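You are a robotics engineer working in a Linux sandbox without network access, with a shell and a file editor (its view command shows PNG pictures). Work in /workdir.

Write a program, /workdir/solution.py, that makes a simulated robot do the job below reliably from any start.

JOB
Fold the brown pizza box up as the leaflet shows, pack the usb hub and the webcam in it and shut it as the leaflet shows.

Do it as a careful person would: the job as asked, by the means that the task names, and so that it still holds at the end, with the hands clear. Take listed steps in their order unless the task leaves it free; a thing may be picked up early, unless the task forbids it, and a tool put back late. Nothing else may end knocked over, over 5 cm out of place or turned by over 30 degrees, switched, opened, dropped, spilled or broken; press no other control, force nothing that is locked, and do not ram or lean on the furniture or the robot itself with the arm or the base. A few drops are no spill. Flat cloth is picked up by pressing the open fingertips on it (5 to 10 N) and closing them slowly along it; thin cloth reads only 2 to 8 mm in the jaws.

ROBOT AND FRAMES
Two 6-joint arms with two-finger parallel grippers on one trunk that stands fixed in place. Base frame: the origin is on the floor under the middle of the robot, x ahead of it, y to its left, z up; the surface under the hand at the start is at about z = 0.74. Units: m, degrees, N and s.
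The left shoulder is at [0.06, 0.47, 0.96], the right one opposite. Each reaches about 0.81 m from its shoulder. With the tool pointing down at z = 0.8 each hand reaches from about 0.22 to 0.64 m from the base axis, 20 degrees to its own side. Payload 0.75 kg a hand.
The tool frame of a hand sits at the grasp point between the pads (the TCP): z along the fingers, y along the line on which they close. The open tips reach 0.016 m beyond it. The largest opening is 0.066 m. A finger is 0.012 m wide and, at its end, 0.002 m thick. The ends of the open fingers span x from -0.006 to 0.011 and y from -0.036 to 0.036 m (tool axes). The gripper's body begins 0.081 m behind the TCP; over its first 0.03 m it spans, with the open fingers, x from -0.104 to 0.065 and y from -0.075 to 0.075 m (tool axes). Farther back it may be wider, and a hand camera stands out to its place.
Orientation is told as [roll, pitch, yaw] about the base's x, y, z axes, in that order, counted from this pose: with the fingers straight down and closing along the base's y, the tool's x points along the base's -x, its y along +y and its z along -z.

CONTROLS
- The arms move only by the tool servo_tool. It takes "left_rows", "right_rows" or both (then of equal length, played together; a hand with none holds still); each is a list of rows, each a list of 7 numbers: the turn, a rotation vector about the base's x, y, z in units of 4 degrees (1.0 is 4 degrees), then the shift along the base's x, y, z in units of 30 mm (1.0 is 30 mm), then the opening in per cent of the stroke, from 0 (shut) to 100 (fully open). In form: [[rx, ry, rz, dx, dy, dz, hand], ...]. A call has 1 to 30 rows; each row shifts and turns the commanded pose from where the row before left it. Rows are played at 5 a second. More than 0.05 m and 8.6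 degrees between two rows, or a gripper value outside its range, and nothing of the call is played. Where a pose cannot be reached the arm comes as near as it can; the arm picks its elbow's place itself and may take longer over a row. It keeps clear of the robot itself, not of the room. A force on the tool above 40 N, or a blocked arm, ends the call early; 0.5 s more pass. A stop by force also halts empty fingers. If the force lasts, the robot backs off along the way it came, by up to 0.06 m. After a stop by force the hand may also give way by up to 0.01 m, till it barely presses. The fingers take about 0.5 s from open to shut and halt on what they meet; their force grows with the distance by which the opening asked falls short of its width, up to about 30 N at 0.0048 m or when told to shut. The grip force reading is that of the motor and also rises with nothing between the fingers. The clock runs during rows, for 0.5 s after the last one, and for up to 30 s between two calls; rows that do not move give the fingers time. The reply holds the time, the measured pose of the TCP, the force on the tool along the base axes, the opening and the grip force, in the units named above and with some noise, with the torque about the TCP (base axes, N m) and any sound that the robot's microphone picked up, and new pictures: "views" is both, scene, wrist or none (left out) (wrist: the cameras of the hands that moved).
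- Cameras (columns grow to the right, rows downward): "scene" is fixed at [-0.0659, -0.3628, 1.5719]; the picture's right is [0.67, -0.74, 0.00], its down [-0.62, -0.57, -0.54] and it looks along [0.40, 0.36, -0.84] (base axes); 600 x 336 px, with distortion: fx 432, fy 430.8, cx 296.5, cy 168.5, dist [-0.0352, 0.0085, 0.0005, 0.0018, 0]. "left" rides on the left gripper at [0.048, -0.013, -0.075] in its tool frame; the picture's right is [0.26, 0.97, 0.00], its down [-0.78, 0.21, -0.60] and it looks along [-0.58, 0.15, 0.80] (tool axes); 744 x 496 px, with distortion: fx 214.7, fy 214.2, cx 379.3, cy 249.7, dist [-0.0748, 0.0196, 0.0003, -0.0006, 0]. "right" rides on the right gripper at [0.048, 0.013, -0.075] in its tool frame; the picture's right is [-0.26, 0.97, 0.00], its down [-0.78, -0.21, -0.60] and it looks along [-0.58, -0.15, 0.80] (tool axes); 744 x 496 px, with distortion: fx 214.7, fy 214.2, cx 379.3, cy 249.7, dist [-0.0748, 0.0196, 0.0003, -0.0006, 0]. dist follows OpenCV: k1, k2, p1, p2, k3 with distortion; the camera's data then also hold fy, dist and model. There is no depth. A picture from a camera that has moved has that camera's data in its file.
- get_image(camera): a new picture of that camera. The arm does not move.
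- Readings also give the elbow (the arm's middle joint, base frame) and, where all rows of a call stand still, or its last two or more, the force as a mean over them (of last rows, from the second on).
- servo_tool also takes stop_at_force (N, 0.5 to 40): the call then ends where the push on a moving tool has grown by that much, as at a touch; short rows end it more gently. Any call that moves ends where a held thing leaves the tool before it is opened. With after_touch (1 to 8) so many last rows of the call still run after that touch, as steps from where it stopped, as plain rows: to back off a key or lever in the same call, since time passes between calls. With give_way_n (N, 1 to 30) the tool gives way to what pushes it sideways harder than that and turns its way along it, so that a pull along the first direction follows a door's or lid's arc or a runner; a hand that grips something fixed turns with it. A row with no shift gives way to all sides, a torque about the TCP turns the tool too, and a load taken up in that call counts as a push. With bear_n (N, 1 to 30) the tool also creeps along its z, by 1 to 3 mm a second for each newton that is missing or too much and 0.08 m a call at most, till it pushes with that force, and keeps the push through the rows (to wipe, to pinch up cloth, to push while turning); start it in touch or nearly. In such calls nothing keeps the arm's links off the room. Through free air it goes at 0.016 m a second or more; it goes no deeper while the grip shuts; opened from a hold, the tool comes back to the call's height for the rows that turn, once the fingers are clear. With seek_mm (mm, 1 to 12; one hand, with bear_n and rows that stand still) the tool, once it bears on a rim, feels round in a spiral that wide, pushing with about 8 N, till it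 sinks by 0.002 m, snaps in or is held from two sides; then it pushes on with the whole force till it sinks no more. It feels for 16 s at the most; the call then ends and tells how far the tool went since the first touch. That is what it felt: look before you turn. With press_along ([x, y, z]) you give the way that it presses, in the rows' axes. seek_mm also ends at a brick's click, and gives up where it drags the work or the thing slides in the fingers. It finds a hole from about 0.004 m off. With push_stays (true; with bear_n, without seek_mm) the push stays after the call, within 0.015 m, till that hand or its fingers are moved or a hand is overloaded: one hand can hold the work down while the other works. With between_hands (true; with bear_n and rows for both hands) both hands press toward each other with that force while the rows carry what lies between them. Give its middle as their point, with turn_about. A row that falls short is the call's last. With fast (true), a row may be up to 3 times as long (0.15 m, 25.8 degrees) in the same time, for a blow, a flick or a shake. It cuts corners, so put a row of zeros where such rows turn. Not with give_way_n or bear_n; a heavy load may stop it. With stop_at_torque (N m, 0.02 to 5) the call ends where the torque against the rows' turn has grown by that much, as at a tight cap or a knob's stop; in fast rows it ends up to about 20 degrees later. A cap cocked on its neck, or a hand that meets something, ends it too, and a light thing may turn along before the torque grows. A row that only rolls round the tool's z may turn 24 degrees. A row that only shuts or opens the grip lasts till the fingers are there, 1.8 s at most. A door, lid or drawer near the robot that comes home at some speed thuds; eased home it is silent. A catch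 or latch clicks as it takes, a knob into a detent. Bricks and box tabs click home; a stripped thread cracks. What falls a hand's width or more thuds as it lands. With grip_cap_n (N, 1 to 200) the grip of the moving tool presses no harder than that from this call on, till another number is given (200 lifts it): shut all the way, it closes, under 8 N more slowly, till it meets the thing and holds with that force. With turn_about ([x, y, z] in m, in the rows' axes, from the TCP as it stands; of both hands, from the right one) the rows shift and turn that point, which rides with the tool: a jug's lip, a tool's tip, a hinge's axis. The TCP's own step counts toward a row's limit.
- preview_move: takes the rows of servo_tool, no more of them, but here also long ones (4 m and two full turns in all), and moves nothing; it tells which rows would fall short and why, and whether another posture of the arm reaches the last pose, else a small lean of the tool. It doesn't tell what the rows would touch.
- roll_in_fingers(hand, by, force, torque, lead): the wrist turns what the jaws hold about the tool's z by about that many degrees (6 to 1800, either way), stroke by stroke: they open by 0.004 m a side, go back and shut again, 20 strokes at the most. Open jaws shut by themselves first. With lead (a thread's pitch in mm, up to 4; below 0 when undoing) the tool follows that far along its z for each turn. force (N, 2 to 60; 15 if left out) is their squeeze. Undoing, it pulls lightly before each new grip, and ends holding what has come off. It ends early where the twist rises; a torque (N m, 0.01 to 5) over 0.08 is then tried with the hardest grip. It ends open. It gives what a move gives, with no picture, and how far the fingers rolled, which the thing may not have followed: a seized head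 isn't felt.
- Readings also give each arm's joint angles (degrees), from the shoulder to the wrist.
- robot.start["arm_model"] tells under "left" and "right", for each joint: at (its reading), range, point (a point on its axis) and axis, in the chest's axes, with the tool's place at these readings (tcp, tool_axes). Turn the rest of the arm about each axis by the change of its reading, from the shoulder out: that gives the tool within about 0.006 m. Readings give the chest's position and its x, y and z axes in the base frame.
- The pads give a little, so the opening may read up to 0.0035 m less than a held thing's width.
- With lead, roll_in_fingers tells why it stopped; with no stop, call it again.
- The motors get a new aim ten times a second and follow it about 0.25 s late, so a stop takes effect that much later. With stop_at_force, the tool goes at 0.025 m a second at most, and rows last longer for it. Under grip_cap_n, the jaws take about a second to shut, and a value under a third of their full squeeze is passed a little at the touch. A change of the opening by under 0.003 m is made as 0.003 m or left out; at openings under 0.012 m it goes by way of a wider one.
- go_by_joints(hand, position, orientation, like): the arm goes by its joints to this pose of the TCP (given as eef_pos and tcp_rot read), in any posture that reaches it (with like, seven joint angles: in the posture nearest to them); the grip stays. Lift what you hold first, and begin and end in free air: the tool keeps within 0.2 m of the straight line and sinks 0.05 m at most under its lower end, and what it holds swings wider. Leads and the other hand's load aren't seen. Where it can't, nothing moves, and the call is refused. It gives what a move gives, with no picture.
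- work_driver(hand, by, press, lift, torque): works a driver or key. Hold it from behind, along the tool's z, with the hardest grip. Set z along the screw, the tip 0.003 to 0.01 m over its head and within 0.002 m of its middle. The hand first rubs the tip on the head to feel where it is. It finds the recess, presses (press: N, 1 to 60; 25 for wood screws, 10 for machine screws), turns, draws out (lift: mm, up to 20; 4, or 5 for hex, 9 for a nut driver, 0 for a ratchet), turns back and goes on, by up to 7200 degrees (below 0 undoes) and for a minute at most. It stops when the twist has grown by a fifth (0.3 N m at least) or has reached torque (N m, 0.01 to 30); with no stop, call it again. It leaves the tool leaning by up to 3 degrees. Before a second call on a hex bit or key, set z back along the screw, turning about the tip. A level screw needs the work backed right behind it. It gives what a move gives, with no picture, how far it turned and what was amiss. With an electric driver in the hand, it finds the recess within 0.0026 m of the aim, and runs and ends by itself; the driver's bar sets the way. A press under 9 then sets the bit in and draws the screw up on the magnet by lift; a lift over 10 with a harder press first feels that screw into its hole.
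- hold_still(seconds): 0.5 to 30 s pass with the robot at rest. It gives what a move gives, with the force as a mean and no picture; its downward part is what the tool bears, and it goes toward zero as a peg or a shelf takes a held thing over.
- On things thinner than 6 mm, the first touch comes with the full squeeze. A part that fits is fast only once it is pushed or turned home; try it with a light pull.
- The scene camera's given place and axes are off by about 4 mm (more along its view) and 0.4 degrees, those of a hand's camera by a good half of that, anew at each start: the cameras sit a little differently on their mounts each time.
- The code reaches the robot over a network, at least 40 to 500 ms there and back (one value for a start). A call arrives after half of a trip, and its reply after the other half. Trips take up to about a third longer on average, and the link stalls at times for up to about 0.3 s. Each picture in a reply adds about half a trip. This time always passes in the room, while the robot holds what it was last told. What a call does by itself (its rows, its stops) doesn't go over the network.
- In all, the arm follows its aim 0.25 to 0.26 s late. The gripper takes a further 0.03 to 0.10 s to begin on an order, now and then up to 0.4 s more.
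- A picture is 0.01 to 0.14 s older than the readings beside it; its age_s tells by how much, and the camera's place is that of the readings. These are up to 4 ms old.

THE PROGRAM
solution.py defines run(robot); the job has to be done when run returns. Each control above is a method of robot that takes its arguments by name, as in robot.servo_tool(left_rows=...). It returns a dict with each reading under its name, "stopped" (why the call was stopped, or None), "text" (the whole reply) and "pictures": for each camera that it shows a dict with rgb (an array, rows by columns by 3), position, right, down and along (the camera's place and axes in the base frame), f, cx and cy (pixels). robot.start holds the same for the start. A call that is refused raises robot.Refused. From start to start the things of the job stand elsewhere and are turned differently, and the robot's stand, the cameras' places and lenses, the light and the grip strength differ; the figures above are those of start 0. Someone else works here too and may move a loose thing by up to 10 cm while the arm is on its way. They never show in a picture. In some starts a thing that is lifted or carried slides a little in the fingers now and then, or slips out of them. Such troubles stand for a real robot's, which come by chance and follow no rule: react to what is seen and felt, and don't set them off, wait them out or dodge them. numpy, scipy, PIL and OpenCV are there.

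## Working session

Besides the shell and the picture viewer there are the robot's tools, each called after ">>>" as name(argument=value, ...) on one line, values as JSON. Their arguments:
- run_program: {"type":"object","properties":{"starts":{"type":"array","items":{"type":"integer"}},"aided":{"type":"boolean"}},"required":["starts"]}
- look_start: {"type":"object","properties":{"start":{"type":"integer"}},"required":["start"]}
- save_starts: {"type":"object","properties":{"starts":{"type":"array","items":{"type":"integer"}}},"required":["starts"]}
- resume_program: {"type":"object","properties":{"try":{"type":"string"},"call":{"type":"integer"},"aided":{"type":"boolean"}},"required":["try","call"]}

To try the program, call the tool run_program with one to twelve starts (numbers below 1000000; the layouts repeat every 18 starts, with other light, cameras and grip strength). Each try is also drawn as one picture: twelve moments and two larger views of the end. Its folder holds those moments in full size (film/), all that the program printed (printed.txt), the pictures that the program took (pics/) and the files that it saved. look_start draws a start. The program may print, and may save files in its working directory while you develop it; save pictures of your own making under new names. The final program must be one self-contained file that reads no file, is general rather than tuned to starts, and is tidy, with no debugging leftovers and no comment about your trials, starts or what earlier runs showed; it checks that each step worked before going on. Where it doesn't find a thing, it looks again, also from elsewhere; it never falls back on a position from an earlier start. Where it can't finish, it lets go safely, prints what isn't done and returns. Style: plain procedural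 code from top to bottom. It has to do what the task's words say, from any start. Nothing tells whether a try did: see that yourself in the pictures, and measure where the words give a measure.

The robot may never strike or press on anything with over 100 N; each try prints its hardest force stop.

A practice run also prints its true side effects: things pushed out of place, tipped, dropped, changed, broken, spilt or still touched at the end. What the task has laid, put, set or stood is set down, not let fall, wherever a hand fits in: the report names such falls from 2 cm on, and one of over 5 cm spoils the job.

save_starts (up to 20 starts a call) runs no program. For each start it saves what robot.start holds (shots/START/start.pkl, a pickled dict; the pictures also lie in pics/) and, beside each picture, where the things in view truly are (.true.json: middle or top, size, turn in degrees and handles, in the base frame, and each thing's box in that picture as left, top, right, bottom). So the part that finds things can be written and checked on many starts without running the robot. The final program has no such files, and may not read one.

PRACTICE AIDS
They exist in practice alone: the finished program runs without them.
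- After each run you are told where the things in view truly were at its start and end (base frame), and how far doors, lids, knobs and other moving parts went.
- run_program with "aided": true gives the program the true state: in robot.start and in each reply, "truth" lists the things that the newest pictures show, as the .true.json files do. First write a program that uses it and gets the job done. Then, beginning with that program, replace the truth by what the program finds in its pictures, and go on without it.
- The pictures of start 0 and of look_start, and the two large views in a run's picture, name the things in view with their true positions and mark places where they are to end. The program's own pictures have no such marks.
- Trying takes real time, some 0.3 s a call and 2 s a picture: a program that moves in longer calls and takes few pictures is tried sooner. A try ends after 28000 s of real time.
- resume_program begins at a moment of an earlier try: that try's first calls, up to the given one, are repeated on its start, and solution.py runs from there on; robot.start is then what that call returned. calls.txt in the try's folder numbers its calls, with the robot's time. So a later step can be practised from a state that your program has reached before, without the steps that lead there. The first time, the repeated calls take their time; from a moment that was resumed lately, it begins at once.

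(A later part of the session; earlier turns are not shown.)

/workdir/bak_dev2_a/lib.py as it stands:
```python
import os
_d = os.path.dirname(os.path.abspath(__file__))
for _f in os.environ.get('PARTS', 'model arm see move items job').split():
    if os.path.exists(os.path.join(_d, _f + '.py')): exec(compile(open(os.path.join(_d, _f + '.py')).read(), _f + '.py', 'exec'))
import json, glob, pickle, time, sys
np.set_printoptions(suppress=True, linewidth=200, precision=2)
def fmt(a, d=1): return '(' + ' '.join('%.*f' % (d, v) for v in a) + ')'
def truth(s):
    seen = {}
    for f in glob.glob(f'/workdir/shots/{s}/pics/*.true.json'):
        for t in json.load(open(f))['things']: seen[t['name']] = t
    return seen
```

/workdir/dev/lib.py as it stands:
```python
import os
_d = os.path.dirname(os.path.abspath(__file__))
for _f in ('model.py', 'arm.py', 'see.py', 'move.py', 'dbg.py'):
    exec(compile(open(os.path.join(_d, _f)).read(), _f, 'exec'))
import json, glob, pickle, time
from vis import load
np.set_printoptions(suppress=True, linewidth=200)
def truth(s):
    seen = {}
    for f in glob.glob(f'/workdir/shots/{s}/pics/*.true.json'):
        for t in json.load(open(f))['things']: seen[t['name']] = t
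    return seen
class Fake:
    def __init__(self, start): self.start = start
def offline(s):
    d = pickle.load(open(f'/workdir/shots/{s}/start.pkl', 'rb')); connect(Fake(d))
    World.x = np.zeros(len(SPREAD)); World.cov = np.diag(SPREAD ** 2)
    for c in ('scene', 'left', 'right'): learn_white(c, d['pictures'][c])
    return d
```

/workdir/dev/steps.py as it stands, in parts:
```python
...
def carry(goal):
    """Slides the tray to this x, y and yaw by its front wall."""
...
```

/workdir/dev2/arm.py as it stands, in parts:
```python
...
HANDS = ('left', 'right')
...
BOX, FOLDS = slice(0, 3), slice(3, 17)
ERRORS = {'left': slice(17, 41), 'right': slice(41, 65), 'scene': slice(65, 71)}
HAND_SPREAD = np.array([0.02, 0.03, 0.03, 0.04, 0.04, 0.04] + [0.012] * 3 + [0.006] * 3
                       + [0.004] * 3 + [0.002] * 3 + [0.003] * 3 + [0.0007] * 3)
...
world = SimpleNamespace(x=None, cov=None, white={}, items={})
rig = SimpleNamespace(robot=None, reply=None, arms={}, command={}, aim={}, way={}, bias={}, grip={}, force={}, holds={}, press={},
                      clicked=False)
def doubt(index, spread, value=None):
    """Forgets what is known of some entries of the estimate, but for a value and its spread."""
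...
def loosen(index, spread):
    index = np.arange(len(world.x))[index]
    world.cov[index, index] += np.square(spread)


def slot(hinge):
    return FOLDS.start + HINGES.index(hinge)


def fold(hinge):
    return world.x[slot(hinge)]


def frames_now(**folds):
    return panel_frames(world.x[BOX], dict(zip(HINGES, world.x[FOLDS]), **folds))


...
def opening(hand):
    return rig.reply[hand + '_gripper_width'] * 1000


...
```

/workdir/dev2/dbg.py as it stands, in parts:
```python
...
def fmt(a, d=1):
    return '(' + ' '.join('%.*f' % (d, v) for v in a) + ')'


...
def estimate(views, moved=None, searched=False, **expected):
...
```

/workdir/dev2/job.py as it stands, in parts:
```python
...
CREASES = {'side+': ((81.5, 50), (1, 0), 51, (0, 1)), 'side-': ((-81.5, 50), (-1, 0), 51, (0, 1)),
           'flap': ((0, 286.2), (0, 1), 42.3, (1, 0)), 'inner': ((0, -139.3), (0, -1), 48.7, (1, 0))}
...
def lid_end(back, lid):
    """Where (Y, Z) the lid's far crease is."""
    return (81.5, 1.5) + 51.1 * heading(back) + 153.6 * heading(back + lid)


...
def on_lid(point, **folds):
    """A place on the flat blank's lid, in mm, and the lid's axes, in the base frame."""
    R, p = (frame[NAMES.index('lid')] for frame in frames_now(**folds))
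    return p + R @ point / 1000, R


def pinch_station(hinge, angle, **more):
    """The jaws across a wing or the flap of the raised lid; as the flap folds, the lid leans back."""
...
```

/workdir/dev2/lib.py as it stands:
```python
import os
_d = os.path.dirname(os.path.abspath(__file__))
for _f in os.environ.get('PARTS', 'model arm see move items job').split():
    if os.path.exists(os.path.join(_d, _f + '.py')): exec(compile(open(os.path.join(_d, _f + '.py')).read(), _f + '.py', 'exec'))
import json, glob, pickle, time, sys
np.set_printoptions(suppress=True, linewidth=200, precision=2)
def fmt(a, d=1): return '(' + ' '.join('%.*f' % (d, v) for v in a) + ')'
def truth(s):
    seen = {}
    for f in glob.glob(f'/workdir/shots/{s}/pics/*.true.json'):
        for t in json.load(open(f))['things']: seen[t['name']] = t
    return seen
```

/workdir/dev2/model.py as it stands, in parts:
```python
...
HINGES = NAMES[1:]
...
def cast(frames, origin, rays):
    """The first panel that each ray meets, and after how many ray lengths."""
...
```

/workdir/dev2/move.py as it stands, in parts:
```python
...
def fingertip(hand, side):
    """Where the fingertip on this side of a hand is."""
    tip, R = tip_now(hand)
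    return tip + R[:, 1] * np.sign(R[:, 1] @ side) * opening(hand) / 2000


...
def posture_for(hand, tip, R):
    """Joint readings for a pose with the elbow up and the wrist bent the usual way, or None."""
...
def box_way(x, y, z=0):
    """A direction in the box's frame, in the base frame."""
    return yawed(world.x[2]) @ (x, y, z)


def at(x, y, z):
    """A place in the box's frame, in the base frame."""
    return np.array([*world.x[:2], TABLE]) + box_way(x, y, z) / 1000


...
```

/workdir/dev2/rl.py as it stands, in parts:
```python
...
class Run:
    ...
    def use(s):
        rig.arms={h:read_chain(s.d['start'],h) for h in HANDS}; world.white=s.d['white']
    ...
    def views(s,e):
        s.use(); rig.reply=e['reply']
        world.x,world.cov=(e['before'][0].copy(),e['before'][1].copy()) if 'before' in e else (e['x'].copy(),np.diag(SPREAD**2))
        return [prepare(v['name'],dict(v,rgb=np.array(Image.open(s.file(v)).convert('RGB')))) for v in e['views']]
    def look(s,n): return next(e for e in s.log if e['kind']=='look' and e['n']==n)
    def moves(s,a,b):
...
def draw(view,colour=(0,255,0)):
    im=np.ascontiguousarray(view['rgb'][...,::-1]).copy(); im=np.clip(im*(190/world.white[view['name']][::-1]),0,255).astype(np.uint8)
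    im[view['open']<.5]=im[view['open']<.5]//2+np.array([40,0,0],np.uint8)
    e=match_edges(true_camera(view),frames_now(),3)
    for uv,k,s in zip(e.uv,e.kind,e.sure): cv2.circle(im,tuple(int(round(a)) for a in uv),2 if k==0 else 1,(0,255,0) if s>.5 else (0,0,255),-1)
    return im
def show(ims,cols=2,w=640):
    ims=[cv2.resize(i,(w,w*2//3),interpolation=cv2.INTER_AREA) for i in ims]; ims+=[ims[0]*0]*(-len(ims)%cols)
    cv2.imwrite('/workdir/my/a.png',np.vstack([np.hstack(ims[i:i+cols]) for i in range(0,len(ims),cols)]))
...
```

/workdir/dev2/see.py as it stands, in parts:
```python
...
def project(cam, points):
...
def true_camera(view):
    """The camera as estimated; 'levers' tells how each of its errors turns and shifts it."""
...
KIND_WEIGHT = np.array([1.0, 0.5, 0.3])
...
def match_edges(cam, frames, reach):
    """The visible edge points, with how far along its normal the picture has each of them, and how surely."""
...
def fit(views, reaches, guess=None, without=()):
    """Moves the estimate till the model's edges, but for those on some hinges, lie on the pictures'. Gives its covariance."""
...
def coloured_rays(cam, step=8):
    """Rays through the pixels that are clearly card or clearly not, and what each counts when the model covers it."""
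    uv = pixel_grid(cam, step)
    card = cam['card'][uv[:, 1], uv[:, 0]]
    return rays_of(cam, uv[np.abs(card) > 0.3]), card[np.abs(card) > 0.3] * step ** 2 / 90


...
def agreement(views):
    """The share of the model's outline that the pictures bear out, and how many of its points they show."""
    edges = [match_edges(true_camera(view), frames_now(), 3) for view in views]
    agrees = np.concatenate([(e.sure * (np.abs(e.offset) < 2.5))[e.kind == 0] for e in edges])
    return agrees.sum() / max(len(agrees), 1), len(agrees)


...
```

View /workdir/my/a.png

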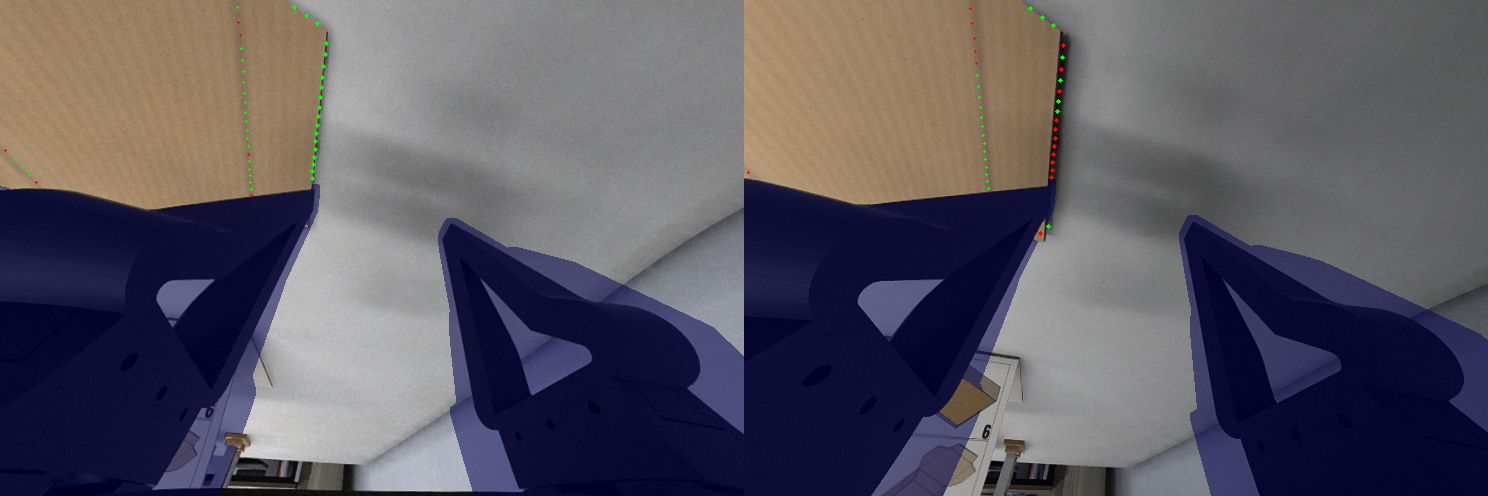

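```bash
cd /workdir/dev2; cat > /tmp/t8.py <<'E'
import sys; sys.path.insert(0,'/workdir/dev2')
from rl import *
rows={}
for name in sys.argv[1:]:
    R=Run(name); L=R.log
    for i,e in enumerate(L):
        if e['kind']=='look' and e['where'].endswith('start_fold') and not e['args']['searched'] and L[i-1]['kind']=='move':
            h=[k for k in e['args'] if k in HINGES][0]; ms=[m for m in L[i-8:i] if m['kind']=='move' and m['where'].endswith('pry')]
            hand=list(ms[-1]['hands'])[0]; k=[j for j,m in enumerate(ms) if m['hands'][hand]['grip']<CREASES[h][2]][0]
            place,way,width,_=CREASES[h]; o=[]
            for m in ms[k:k+2]:
                rig.reply=m['reply']; world.x=m['x']; o+=[(at(*place,3)-fingertip(hand,-box_way(*way)))@box_way(*way)*1000,opening(hand),m['hands'][hand]['grip'],m['reply'][hand+'_gripper_force']]
            rows.setdefault(h[:4],[]).append('%s in%.0f w%.0f>%.0f c%.0f g%.0f %.0f/%.0f'%(name[9:],o[0],o[1],o[5],o[6],o[7],e['x'][slot(h)],e['truth'].get(h,np.nan)))
for h,v in rows.items(): print(h,' | '.join(v))
E
python3 /tmp/t8.py 069_start2 069_start5 069_start6 069_start7 069_start9 069_start14
```

```text
side 2 in7 w57>46 c46 g0 2/4 | 2 in3 w55>48 c44 g5 11/11 | 2 in1 w56>46 c46 g0 -1/0 | 2 in2 w54>53 c46 g10 11/10 | 5 in5 w54>53 c46 g4 11/8 | 5 in4 w60>46 c48 g0 2/0 | 5 in1 w56>54 c45 g8 13/10 | 6 in3 w54>52 c45 g5 9/9 | 6 in3 w60>46 c46 g0 4/0 | 6 in2 w58>51 c47 g8 14/10 | 7 in5 w56>48 c45 g8 8/8 | 7 in3 w60>46 c47 g0 5/1 | 7 in6 w59>57 c47 g7 14/11 | 9 in5 w56>49 c47 g0 5/5 | 9 in7 w56>54 c45 g7 12/10 | 14 in3 w55>48 c46 g0 -1/2 | 14 in3 w55>48 c43 g6 6/10 | 14 in2 w50>49 c46 g6 7/8
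inne 2 in3 w49>48 c43 g6 5/7 | 2 in2 w47>46 c44 g5 11/12 | 5 in5 w52>51 c44 g6 5/4 | 6 in5 w52>52 c45 g7 5/4 | 6 in3 w51>50 c44 g8 8/9 | 7 in2 w50>49 c43 g6 10/7 | 9 in2 w51>50 c45 g6 2/6 | 9 in4 w60>52 c46 g9 2/7 | 9 in4 w52>51 c44 g6 6/8 | 14 in5 w52>51 c43 g6 6/4 | 14 in3 w58>46 c46 g0 2/5 | 14 in2 w49>48 c45 g7 9/10
flap 5 in-2 w41>40 c37 g7 2/8 | 5 in-4 w40>40 c37 g6 2/11 | 5 in-3 w41>40 c38 g6 -1/14 | 5 in-3 w40>39 c37 g6 8/16 | 6 in-3 w39>39 c38 g4 5/8 | 7 in-2 w40>40 c37 g6 8/8 | 9 in-1 w42>41 c37 g6 5/8 | 14 in-4 w39>36 c37 g0 -4/0 | 14 in-6 w36>35 c37 g0 -1/0 | 14 in-4 w52>37 c38 g0 -4/0 | 14 in-6 w37>36 c38 g0 -1/0 | 14 in-4 w40>38 c38 g0 -4/0 | 14 in-5 w38>37 c39 g0 -7/0 | 14 in-2 w40>40 c38 g6 3/8 | 14 in-3 w39>39 c37 g7 6/10
```

```bash
cd /workdir/dev2; python3 - <<'E'
import sys; sys.path.insert(0,'/workdir/dev2')
from rl import *
R=Run('069_start7'); R.moves(30,35); R.moves(49,52); print()
R=Run('069_start14'); R.moves(8,13); print()
R=Run('069_start9'); R.moves(76,79)
E
```

```text
#30 lace_blank/hold_down 78 l tip(41 173 3) off(-4 3 -1) rot(0.3 0.5 -0.2) F(-2 5 29)/(0 0 -12) w53.6 
   L10 l 0.85/98 box(309 146 29)(311 145 29 0) 
#31 es/place_blank/slide 81 l tip(34 114 4) off(-1 1 -1) rot(0.1 0.4 0.8) F(1 12 20)/(-1 -5 -5) w54.2 
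   L11 l 0.84/99 box(318 87 25)(321 86 25 0) 
#32 es/place_blank/slide 83 l tip(41 174 4) off(-0 -0 -1) rot(-0.2 -0.1 0.1) F(3 -2 12)/(0 0 -5) w54.2 
#33 ank/hold_down/aim_at 88 r tip(-2 -95 61) off(-2 -2 -7) rot(-0.0 2.2 0.3) F(-10 -5 0)/(0 0 0) w54.2 
   L12 r 0.78/138 box(318 87 26)(321 85 25 0) 
#34 lace_blank/hold_down 91 r tip(0 -63 5) off(0 -0 1) rot(-0.1 -0.1 0.4) F(-9 -6 18)/(0 0 -12) w54.2 
   L13 r 0.62/116 box(319 86 26)(321 85 25 0) 
#35 se_sides/place_blank 94 l tip(61 171 4) off(-13 4 -1) rot(0.3 0.5 2.9) F(-0 -1 4)/(5 -1 -5) w53.6 r tip(-1 -63 6) off(-0 -2 1) rot(-0.2 -0.3 3.9) F(-6 -3 1)/(0 0 -10) w54.4 stopped in row 8 (left hand): the force on the tool passed i
#49 ank/hold_down/aim_at 135 r tip(1 -98 72) off(1 -6 4) rot(0.7 -0.8 -2.2) F(1 -0 2)/(0 0 0) w54.0 
   L17 r 0.74/147 box(327 88 20)(329 87 20 0) 
#50 lace_blank/hold_down 138 r tip(1 -64 6) off(1 -1 1) rot(0.4 -0.3 -0.0) F(-0 -1 19)/(0 0 -12) w53.4 
   L18 r 0.59/121 box(329 87 20)(329 87 20 0) side- 16/0
#51 se_sides/place_blank 141 l tip(71 168 4) off(-3 3 -0) rot(0.2 0.4 0.8) F(-11 8 22)/(5 -1 -11) w52.0 r tip(-0 -64 6) off(1 -2 1) rot(-0.3 -0.7 0.9) F(9 5 7)/(0 0 -9) w54.0 
   L19 lr 0.69/213 box(336 90 13)(338 90 13 0) side- 16/0
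#52 se_sides/place_blank 143 l tip(46 172 5) off(-33 10 1) rot(0.4 0.8 8.5) F(0 -1 5)/(5 -1 -11) w53.2 r tip(-2 -65 6) off(0 -3 2) rot(-0.1 -0.5 7.7) F(-5 -4 1)/(0 0 -9) w54.0 stopped in row 4 (left hand): the force on the tool passed i

#8 lace_blank/hold_down 14 l tip(44 173 4) off(-1 3 -1) rot(0.1 0.0 -0.2) F(-2 5 18)/(0 0 -12) w53.8 
   L6 l 0.84/96 box(443 17 12)(440 17 12 0) 
#9 es/place_blank/slide 19 l tip(-44 271 4) off(-6 7 -0) rot(0.7 0.8 -1.3) F(6 -7 5)/(-4 4 -13) w54.5 
   L7 l 0.17/107 box(335 88 9)(373 84 20 0) 
   L8 sl 0.18/250 box(340 83 11)(373 84 20 0) 
   L9 sl 0.89/234 box(375 84 20)(373 84 20 0) 
#11 es/place_blank/slide 22 l tip(6 209 4) off(-6 8 -0) rot(0.9 0.8 -1.1) F(6 -6 2)/(-4 3 -13) w54.5 
   L10 l 0.39/96 box(336 90 18)(352 92 22 0) 
   L11 sl 0.88/218 box(349 92 22)(352 92 22 0) 
   L12 sl 0.88/218 box(354 91 22)(352 92 22 0) 
#13 es/place_blank/slide 25 l tip(16 203 4) off(-10 9 0) rot(1.2 1.4 -1.4) F(4 -6 -1)/(-5 3 -13) w54.1 
   L13 l 0.78/99 box(339 93 23)(344 93 23 0) 

#76 nt/start_fold/aim_at 252 r tip(4 -170 72) off(4 -2 1) rot(-0.2 -2.0 -0.5) F(-0 1 -4)/(0 0 0) w66.0 
   L43 r 1.00/41 box(352 92 -2)(352 95 -2 0) 
#77 front/start_fold/pry 254 r tip(-0 -163 14) off(-0 1 1) rot(0.7 -0.2 0.0) F(-4 -5 2)/(0 0 0) w66.0 
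#78 front/start_fold/pry 256 r tip(2 -163 1) off(2 1 -0) rot(-0.0 -0.4 -0.3) F(-0 -1 19)/(0 0 -12) w65.6 
#79 front/start_fold/pry 257 r tip(2 -163 1) off(2 -3 -1) rot(-0.4 -0.2 -0.4) F(-1 -1 5)/(0 0 -14) w56.4 stopped in row 2 (left hand): the force on the tool passed i
```

```bash
cd /workdir/dev2; cat > /tmp/t9.py <<'E'
import sys; sys.path.insert(0,'/workdir/dev2')
from rl import *
import collections
top=collections.defaultdict(dict)
for name in sys.argv[1:]:
    R=Run(name); last={}
    for e in R.log:
        if e['kind']!='move': continue
        for h in HANDS:
            if h in e['hands']: last[h]=e['where'].split('/')[-1]
            k=h[0]+':'+str(last.get(h))+('' if h in e['hands'] else '*'); top[k][name]=max(top[k].get(name,0),np.linalg.norm(e['reply'][h+'_contact_force']))
for k,v in top.items():
    if max(v.values())>27: print(k,' '.join('%.0f'%a for a in v.values()))
E
python3 /tmp/t9.py 069_start5 069_start6 069_start7 069_start9 069_start14 069_start2
python3 - <<'E'
import sys; sys.path.insert(0,'/workdir/dev2')
from rl import *
ims=[]
R=Run('069_start14')
for n in (90,101):
    e=R.look(n); vs=R.views(e); world.x=e['x']; ims+=[draw(v) for v in vs]; print(e['args'],{h:(round(fold(h)),e['truth'].get(h)) for h in ('back','lid','flap','wing+','wing-')})
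    if n==90: world.x=e['before'][0]; ims+=[draw(v) for v in vs]; print(fold('back'),fold('lid'),fold('flap'))
show(ims,2,700)
E
```

```text
l:hold_down 22 28 30 30 23 29
l:slide 16 27 23 23 29 29
l:slide* 16 19 13 23 18 30
r:hold_down 24 25 25 22 28 23
r:slide 25 28 25 32 25 29
r:slide* 25 29 22 32 23 25
l:pry 27 29 26 28 28 26
r:pry 22 25 30 25 24 28
r:roll_front 10 12 11 15 14 35
r:seat_tabs 25 22 14 27 22 34
r:leave_wall 11 5 5 6 6 37
r:leave_wall* 7 8 8 5 4 32
r:hold_tray 29 30 27 29 27
r:hold_tray* 30 29 27 28 29
l:shut_lid 16 17 27 8 18
{'moved': None, 'searched': False} {'back': (35, None), 'lid': (1, -0.3), 'flap': (11, 12.4), 'wing+': (0, 0.2), 'wing-': (0, 0.2)}
35.186760896074446 1.0458458405983126 10.862806940243807
{'moved': None, 'searched': False, 'wing-': 88.66} {'back': (41, 39.1), 'lid': (27, 31.2), 'flap': (5, -2.0), 'wing+': (93, 91.9), 'wing-': (82, 91.0)}
```

View /workdir/my/a.png

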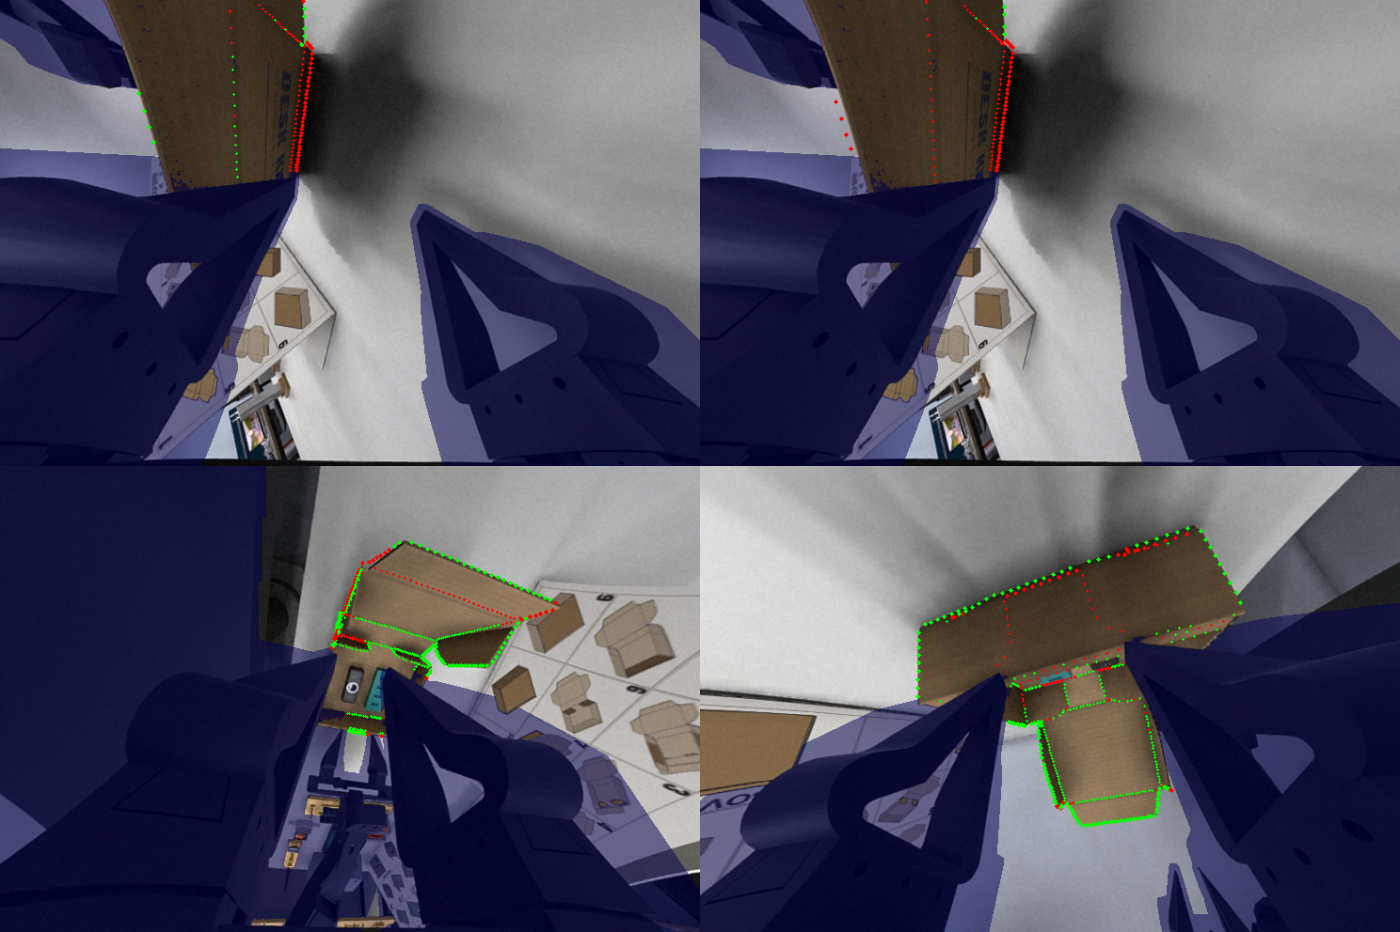

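```bash
cd /workdir/dev2; python3 - <<'E'
import sys; sys.path.insert(0,'/workdir/dev2')
from rl import *
def zoom(v,pts,half=110,k=3):
    cam=true_camera(v); c=project(cam,pts).mean(0); im=np.clip(v['rgb'][...,::-1]*(260/world.white[v['name']][::-1]),0,255).astype(np.uint8)
    M=np.array([[k,0,k*(half-c[0])],[0,k,k*(half-c[1])]]); im=cv2.warpAffine(im,M,(2*half*k,2*half*k),flags=cv2.INTER_CUBIC)
    e=match_edges(cam,frames_now(),3)
    for uv,kk,s in zip(e.uv,e.kind,e.sure): cv2.circle(im,tuple(int(round(a)) for a in M@(*uv,1)),1,(0,255,0) if s>.5 else (0,0,255),-1)
    return im
R=Run('069_start14'); e=R.look(101); vs=R.views(e); world.x=e['x'].copy()
for h in HINGES:
    if h in e['truth']: doubt(slot(h),.01,e['truth'][h])
loosen(BOX,(.003,.003,1))
for v in vs: doubt(np.arange(18,24)+ERRORS[v['name']].start,HAND_SPREAD[18:],0)
fit(vs,(10,6,4,3,3)); print(agreement(vs),e['truth'],[v['name'] for v in vs])
cv2.imwrite('/workdir/my/a.png',np.hstack([zoom(v,[on_lid((0,250,0))[0]],120) for v in vs]))
E
```

```text
(np.float32(0.838014), 322) {'box': (0.364, 0.055, 0.741, 1.0, 0), 'usb hub': (0.386, 0.051, 0.751, -89.0, 0), 'webcam': (0.334, 0.051, 0.752, 91.0, 0), 'top': 80.5, 'front': 89.9, 'inner': 98.6, 'flap': -2.0, 'side-': 88.8, 'side+': 89.0, 'wing-': 91.0, 'bear-': 90.8, 'bear+': 87.7, 'lid': 31.2, 'back': 39.1, 'wing+': 91.9} ['left', 'right']
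```

View /workdir/my/a.png

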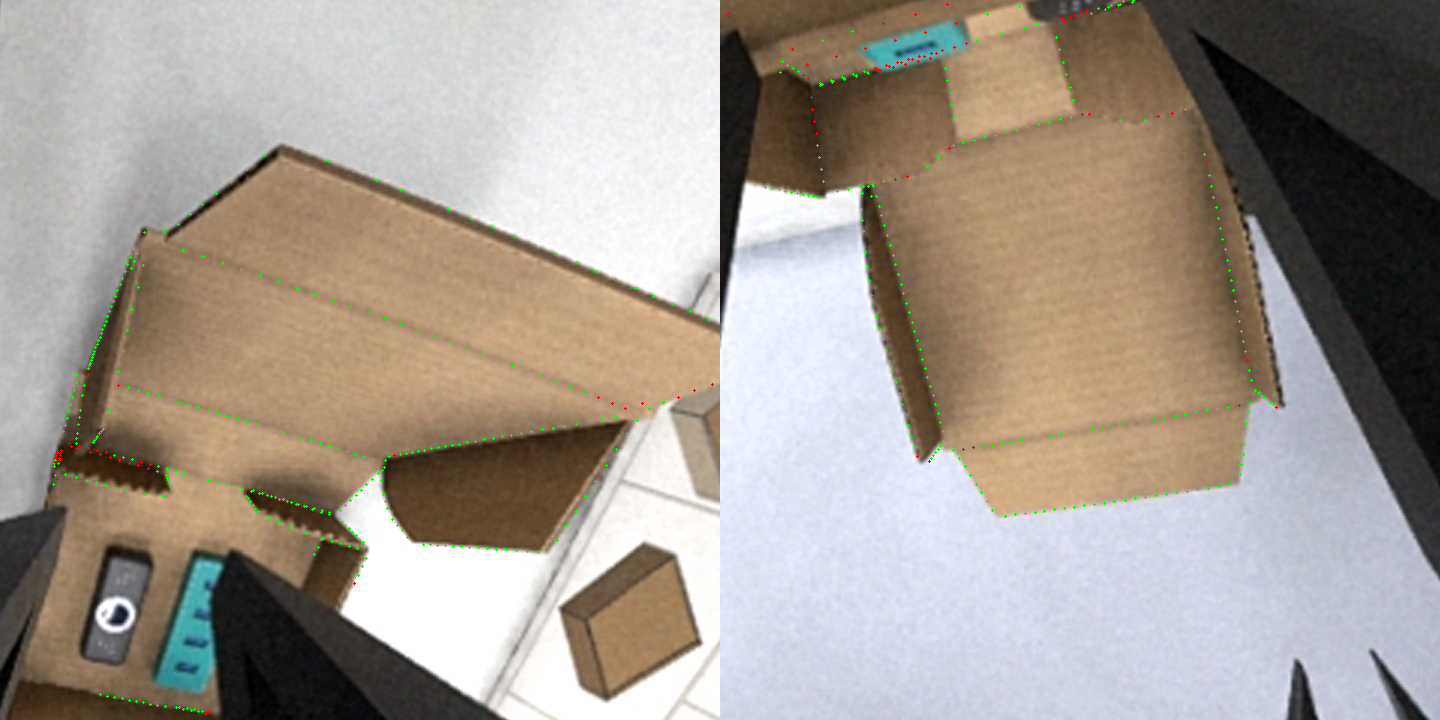

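```bash
cd /workdir/dev2; python3 - <<'E'
import sys; sys.path.insert(0,'/workdir/dev2')
from rl import *
R=Run('069_start9'); ims=[]
for e in R.log:
    if e['kind']=='look' and 74<=e['n']<=104: print(e['n'],e['where'][-9:],''.join(v['name'][0] for v in e['views']),'%.2f/%d'%e['result'],' '.join('%s%.0f/%.0f'%('*'*(h in e['args']),e['x'][slot(h)],e['truth'].get(h,np.nan)) for h in ('back','lid','flap','wing+','wing-')),fmt(e['x'][:3]*(1000,1000,1),0),e['truth'].get('box','')[:2])
for n in (78,85,101):
    e=R.look(n); vs=R.views(e); world.x=e['x']; ims+=[draw(v) for v in vs]
show(ims[:4] if 0 else [ims[0],ims[1],ims[2],ims[3]],2,640)
E
```

```text
74 ay/aim_at r 0.79/152 36/35 1/nan 10/11 -0/nan 0/0 (356 45 -0) (0.357, 0.048)
75 hold_tray r 0.62/142 36/34 1/2 10/11 -0/nan 0/nan (357 46 -0) (0.357, 0.049)
76 id/aim_at l 0.08/53 35/nan 1/2 10/11 -0/0 0/0 (357 47 -0) (0.357, 0.049)
77 id/aim_at ls 0.57/217 35/34 1/2 10/11 -0/0 0/0 (357 47 -0) (0.357, 0.049)
78 id/aim_at ls 0.58/220 35/34 1/2 10/11 -0/0 0/0 (357 48 0) (0.357, 0.049)
79 _lid_back lr 0.52/247 *46/47 *34/33 10/10 -0/0 0/0 (357 47 -0) (0.358, 0.049)
80  lrs 0.82/480 *50/44 *24/32 *18/10 *11/0 *0/0 (357 48 -0) (0.357, 0.049)
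81 hold_tray r 0.93/89 50/44 24/32 18/10 11/0 0/0 (357 48 -0) (0.357, 0.049)
82 ay/aim_at r 0.77/122 50/44 24/32 18/10 10/nan 0/nan (357 47 -1) (0.357, 0.049)
83 hold_tray r 0.59/145 49/44 24/32 18/10 9/nan 0/nan (357 49 -0) (0.358, 0.051)
84 er/aim_at l 0.76/132 48/44 27/32 17/10 9/0 0/0 (357 51 -0) (0.358, 0.052)
85 inch_over l 0.68/145 *48/44 *19/32 17/10 8/0 0/0 (357 52 -0) (0.358, 0.052)
86 inch_over lr 0.54/377 *45/42 *18/25 16/-2 91/93 0/0 (357 52 0) (0.357, 0.054)
87 inch_over lr 0.57/377 46/42 17/25 16/-2 *92/93 0/0 (357 52 0) (0.357, 0.054)
88 er/aim_at l 0.63/192 46/42 18/25 16/-2 92/93 1/0 (358 52 1) (0.358, 0.054)
89 inch_over l 0.64/189 *46/42 *18/25 16/-2 92/93 1/0 (358 53 1) (0.358, 0.054)
90 inch_over lr 0.66/305 *38/32 *23/32 16/-2 92/93 86/95 (357 56 1) (0.357, 0.058)
91 inch_over lr 0.65/297 37/32 24/32 16/-2 92/93 *83/95 (357 56 1) (0.357, 0.058)
92 er/aim_at l 0.60/235 37/32 24/32 16/-2 92/93 83/95 (358 57 1) (0.357, 0.058)
93 inch_over l 0.61/235 *37/32 *24/32 16/-2 92/93 83/95 (358 57 1) (0.357, 0.058)
94 inch_over lr 0.65/328 *37/33 *22/30 16/-2 92/93 90/95 (358 56 0) (0.358, 0.057)
95 inch_over lr 0.67/352 37/33 22/30 15/-2 93/93 *81/95 (358 56 0) (0.358, 0.057)
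96 er/aim_at l 0.63/246 37/33 22/30 15/-2 93/93 81/95 (359 56 1) (0.358, 0.057)
97 inch_over l 0.62/245 *37/33 *22/30 15/-2 93/93 81/95 (359 56 1) (0.358, 0.057)
98 inch_over lr 0.67/345 *40/36 *17/25 15/-2 94/93 90/96 (359 55 0) (0.359, 0.056)
99 inch_over lr 0.68/357 39/36 17/25 14/-2 94/93 *82/96 (359 55 0) (0.359, 0.056)
100 er/aim_at l 0.54/241 40/36 18/25 13/-2 94/92 82/95 (359 54 1) (0.359, 0.056)
101 inch_over l 0.48/219 *56/36 *-2/25 13/-2 94/92 82/95 (359 54 1) (0.359, 0.056)
102 inch_over lr 0.55/339 *39/16 *-0/31 65/55 96/nan 82/95 (358 54 1) (0.359, 0.056)
103 inch_over lr 0.61/310 39/16 0/31 *72/55 97/nan 82/95 (358 54 1) (0.359, 0.056)
104 id/aim_at l 0.27/75 38/16 1/31 72/55 96/92 82/95 (358 54 2) (0.358, 0.057)
```

View /workdir/my/a.png

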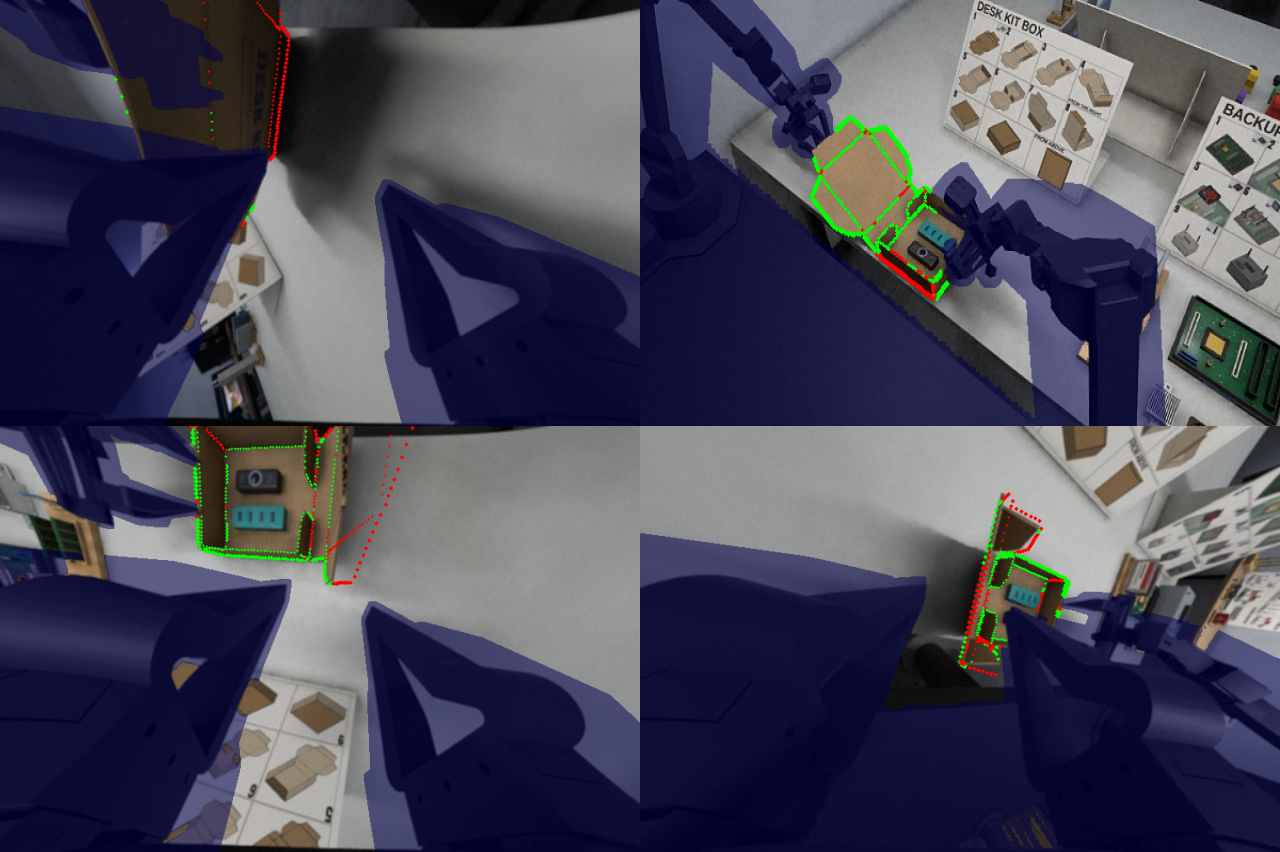

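```bash
cd /workdir/dev2; cat > /tmp/b1.py <<'E'
import sys; sys.path.insert(0,'/workdir/dev2')
from rl import *
import time
from multiprocessing import Pool
H=('back','lid','flap','wing+','wing-')
def seq(name):
    """replays the lid-phase looks, carrying the lid's folds on from look to look"""
    R=Run(name); out=[]; carry=None; last=None
    for e in R.log:
        if e['kind']!='look' or not any(k in e['where'] for k in ('pinch_over','let_lid_back')) and not (e['where']=='' and 'wing+' in e['args']): continue
        if e['args']['searched']: continue
        vs=R.views(e); args={k:v for k,v in e['args'].items() if k in HINGES}; idx=[slot(h) for h in H]
        if carry is not None:
            for h in H:
                if abs(world.x[slot(h)]-last[slot(h)])<1e-6: doubt(slot(h),max(.3,np.sqrt(carry[1][slot(h),slot(h)])),carry[0][slot(h)])
            for h in args:
                if h in('back','lid') and 'pinch' in e['where']: args[h]+=carry[0][slot(h)]-last[slot(h)]
        if args and 'pinch' in e['where'] or 'let_lid' in e['where']:
            for h in H[:3]: args.setdefault(h,fold(h))
        t0=time.time(); r=estimate(vs,**args); carry=(world.x.copy(),world.cov.copy()); last=e['x']; t=e['truth']
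        if 'back' in t and 'lid' in t:
            def err(x): return [np.linalg.norm(lid_end(x[slot('back')],x[slot('lid')])-lid_end(t['back'],t['lid']))]+[x[slot(h)]-t.get(h,np.nan) for h in H]
            out.append((name,e['n'],''.join(v['name'][0] for v in vs),bool(args),err(world.x),err(e['x']),time.time()-t0))
    return out
if __name__=='__main__':
    rows=sum(Pool(2).map(seq,sys.argv[1:],1),[]); A=np.array([r[4] for r in rows]); B=np.array([r[5] for r in rows])
    print(len(rows),'cpu %.1f'%np.mean([r[6] for r in rows if r[3]]))
    for tag,M in (('new',A),('old',B)): print(tag,'rms',fmt(np.sqrt(np.nanmean(M**2,0))),'max',fmt(np.nanmax(np.abs(M),0),0))
    print(' '.join('%s:%d%s%s'%(r[0][9:],r[1],r[2],fmt(r[4],0)) for r in rows if r[4][0]>9 or np.nanmax(np.abs(r[4][1:]))>7)[:1200])
E
cat lib.py | head -20; time python3 /tmp/b1.py 069_start9 069_start14 069_start5 069_start6
```

```text
import os
_d = os.path.dirname(os.path.abspath(__file__))
for _f in os.environ.get('PARTS', 'model arm see move items job').split():
    if os.path.exists(os.path.join(_d, _f + '.py')): exec(compile(open(os.path.join(_d, _f + '.py')).read(), _f + '.py', 'exec'))
import json, glob, pickle, time, sys
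np.set_printoptions(suppress=True, linewidth=200, precision=2)
def fmt(a, d=1): return '(' + ' '.join('%.*f' % (d, v) for v in a) + ')'
def truth(s):
    seen = {}
    for f in glob.glob(f'/workdir/shots/{s}/pics/*.true.json'):
        for t in json.load(open(f))['things']: seen[t['name']] = t
    return seen
77 cpu 10.6
new rms (2.2 1.7 2.5 4.4 2.1 7.8) max (9 6 8 17 11 16)
old rms (5.3 4.9 7.4 11.1 2.1 8.2) max (22 23 31 19 11 15)
9:80lrs(4 6 -8 7 11 -0) 9:84l(2 4 -5 7 9 -0) 9:86lr(3 3 -5 8 -1 -0) 9:87lr(2 3 -4 7 -1 -0) 9:90lr(1 0 0 0 0 -12) 9:91lr(2 -0 1 0 1 -13) 9:92l(1 -1 1 -0 1 -13) 9:93l(2 -0 1 -0 1 -13) 9:95lr(1 -0 1 0 1 -8) 9:96l(2 -0 1 -0 1 -8) 9:97l(2 -0 1 -0 1 -8) 9:99lr(2 -1 2 -1 2 -16) 9:100l(3 -1 2 -0 2 -16) 9:101l(2 -0 1 1 1 -16) 9:102lr(2 1 -1 -0 nan -16) 9:103lr(3 -2 4 -2 nan -16) 14:101lr(1 1 -1 1 1 -9) 14:102l(0 0 -1 1 1 -9) 14:103l(1 -1 0 1 1 -9) 14:105lr(0 -1 1 -1 1 -9) 14:106l(1 -1 1 -0 1 -8) 14:107l(1 -1 2 0 1 -8) 14:109lr(1 -2 2 -2 1 -11) 14:110l(1 -1 2 -2 1 -11) 14:111l(1 -1 1 -1 1 -11) 5:79lr(9 1 -5 17 -0 nan) 5:80lr(7 3 -6 13 1 nan) 5:81l(6 2 -5 14 nan -0) 5:84lr(0 1 -1 1 1 -10) 5:85l(0 1 -1 1 1 -10) 5:86l(0 0 -1 1 1 -10) 5:91lr(0 0 -1 -10 nan -3) 6:81lr(2 2 -2 3 1 -7) 6:82l(1 1 -2 2 1 -7) 6:83l(1 1 -1 1 1 -7) 6:85lr(1 1 -2 1 1 -11) 6:86l(1 1 -1 1 1 -11) 6:87l(1 1 -1 1 1 -11) 6:89lr(1 1 -1 1 1 -10) 6:90l(1 1 -1 1 0 -10) 6:91l(1 1 -1 1 -0 -9)
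real	6m10.947s
user	11m17.192s
sys	0m1.575s
```

```bash
cd /workdir/dev2; cat > /tmp/b2.py <<'E'
import sys; sys.path.insert(0,'/workdir/dev2')
from rl import *
for name,n in (('069_start14',101),('069_start9',99)):
    R=Run(name); e=R.look(n); vs=R.views(e); world.x=e['x'].copy()
    for h in HINGES:
        if h in e['truth']: doubt(slot(h),.01,e['truth'][h])
    loosen(BOX,(.003,.003,1))
    for v in vs: doubt(np.arange(18,24)+ERRORS[v['name']].start,HAND_SPREAD[18:],0)
    fit(vs,(10,6,4,3,3)); print(name,e['truth']['wing-'],list(range(72,108,4)))
    for v in vs:
        cam=true_camera(v); ray,worth=coloured_rays(cam); c=[];g=[];N=[]
        for a in range(72,108,4):
            fr=frames_now(**{'wing-':a}); ed=match_edges(cam,fr,4); c.append(worth@(cast(fr,cam['position'],ray)[0]>=0)); g.append(KIND_WEIGHT[ed.kind]@(ed.sure*(1-np.abs(ed.offset)/8)-.3)); N.append(len(ed.kind))
        print(v['name'],'col',fmt(np.array(c)-max(c),0),'edge',fmt(np.array(g)-max(g),0),'n',fmt(np.array(N)-min(N),0))
E
python3 /tmp/b2.py
```

```text
069_start14 91.0 [72, 76, 80, 84, 88, 92, 96, 100, 104]
left col (-1 0 -0 -0 -0 -0 -0 -0 -0) edge (-34 -15 0 -4 -9 -9 -10 -12 -14) n (6 21 26 8 2 2 0 0 1)
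right col (-1 -1 -1 -1 -1 0 -2 -4 -6) edge (-3 -2 -2 -1 -1 -0 0 -11 -12) n (0 0 1 2 3 3 8 32 19)
069_start9 95.5 [72, 76, 80, 84, 88, 92, 96, 100, 104]
left col (-1 0 0 0 0 0 0 0 0) edge (-17 -5 0 -8 -9 -10 -11 -12 -13) n (16 18 13 9 7 4 3 0 0)
right col (0 0 0 0 0 0 -1 -1 -2) edge (-1 -1 -1 -1 -1 -1 -1 -1 0) n (0 0 0 0 0 0 0 1 5)
```

```bash
cd /workdir/dev2; cat > /tmp/b3.py <<'E'
import sys; sys.path.insert(0,'/workdir/dev2')
from rl import *
import lib
for name,n in (('069_start9',79),('069_start14',93)):
    R=Run(name); e=R.look(n); R.use(); world.x=e['x'].copy(); arm=rig.arms['left']
    print(name,fmt(arm.points[1],3),fmt(np.degrees(world.x[17:23]),1),np.degrees(arm.limits).round().tolist())
    for hinge in ('wing+','wing-','flap'):
      for b,l in ((40,26),(46,34),(48,38)):
        world.x[[slot('back'),slot('lid')]]=b,l; o=''
        for a,back in ((0,.06),(0,0),(80,0),(158 if 'w' in hinge else 118,0)):
            s=pinch_station(hinge,a); tip=s['tip']-back*s['axes'][:,2]
            q=posture_for('left',tip,s['axes']); o+=' '+('None' if q is None else fmt(np.degrees(q),0))
        if (b,l)!=(40,26) or name.endswith('9'): print(hinge,b+l,o)
    break
E
python3 /tmp/b3.py
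```

```text
069_start9 (0.060 0.470 0.960) (-0.3 0.4 0.1 1.8 -1.8 -0.2) [[-175.0, 175.0], [-104.0, 70.0], [2.0, 178.0], [-175.0, 175.0], [-105.0, 126.0], [-175.0, 175.0]]
wing+ 66  (17 42 53 26 102 13) (20 41 65 27 91 10) (35 30 75 2 78 -47) (39 8 117 -4 32 -114)
wing+ 80  (25 59 15 19 122 31) (27 48 48 17 102 26) (43 42 54 -8 96 -38) (48 15 102 -20 51 -98)
wing+ 86  None (30 54 35 13 110 31) (46 51 40 -12 107 -36) (51 19 95 -24 59 -96)
wing- 66  (60 -29 146 -16 34 -105) (58 -14 147 -24 19 -98) (54 5 113 -4 59 -45) (33 16 104 23 74 -4)
wing- 80  (71 -15 128 -24 53 -96) (67 -6 131 -28 41 -94) (61 17 96 -11 77 -36) (42 23 90 13 84 14)
wing- 86  (73 -8 120 -25 61 -96) (70 -1 124 -28 49 -94) (63 23 88 -13 85 -34) (45 27 82 9 90 20)
flap 66  (34 -20 130 5 38 -145) (35 -9 130 7 27 -147) (58 20 105 -45 81 -114) (61 39 96 -55 100 -117)
flap 80  (51 -9 113 -18 55 -121) (48 -1 115 -19 45 -120) (62 31 89 -48 98 -121) (64 47 85 -61 115 -127)
flap 86  (55 -3 104 -22 63 -117) (53 4 108 -24 53 -116) (64 36 82 -50 105 -124) (64 51 80 -64 120 -132)
```

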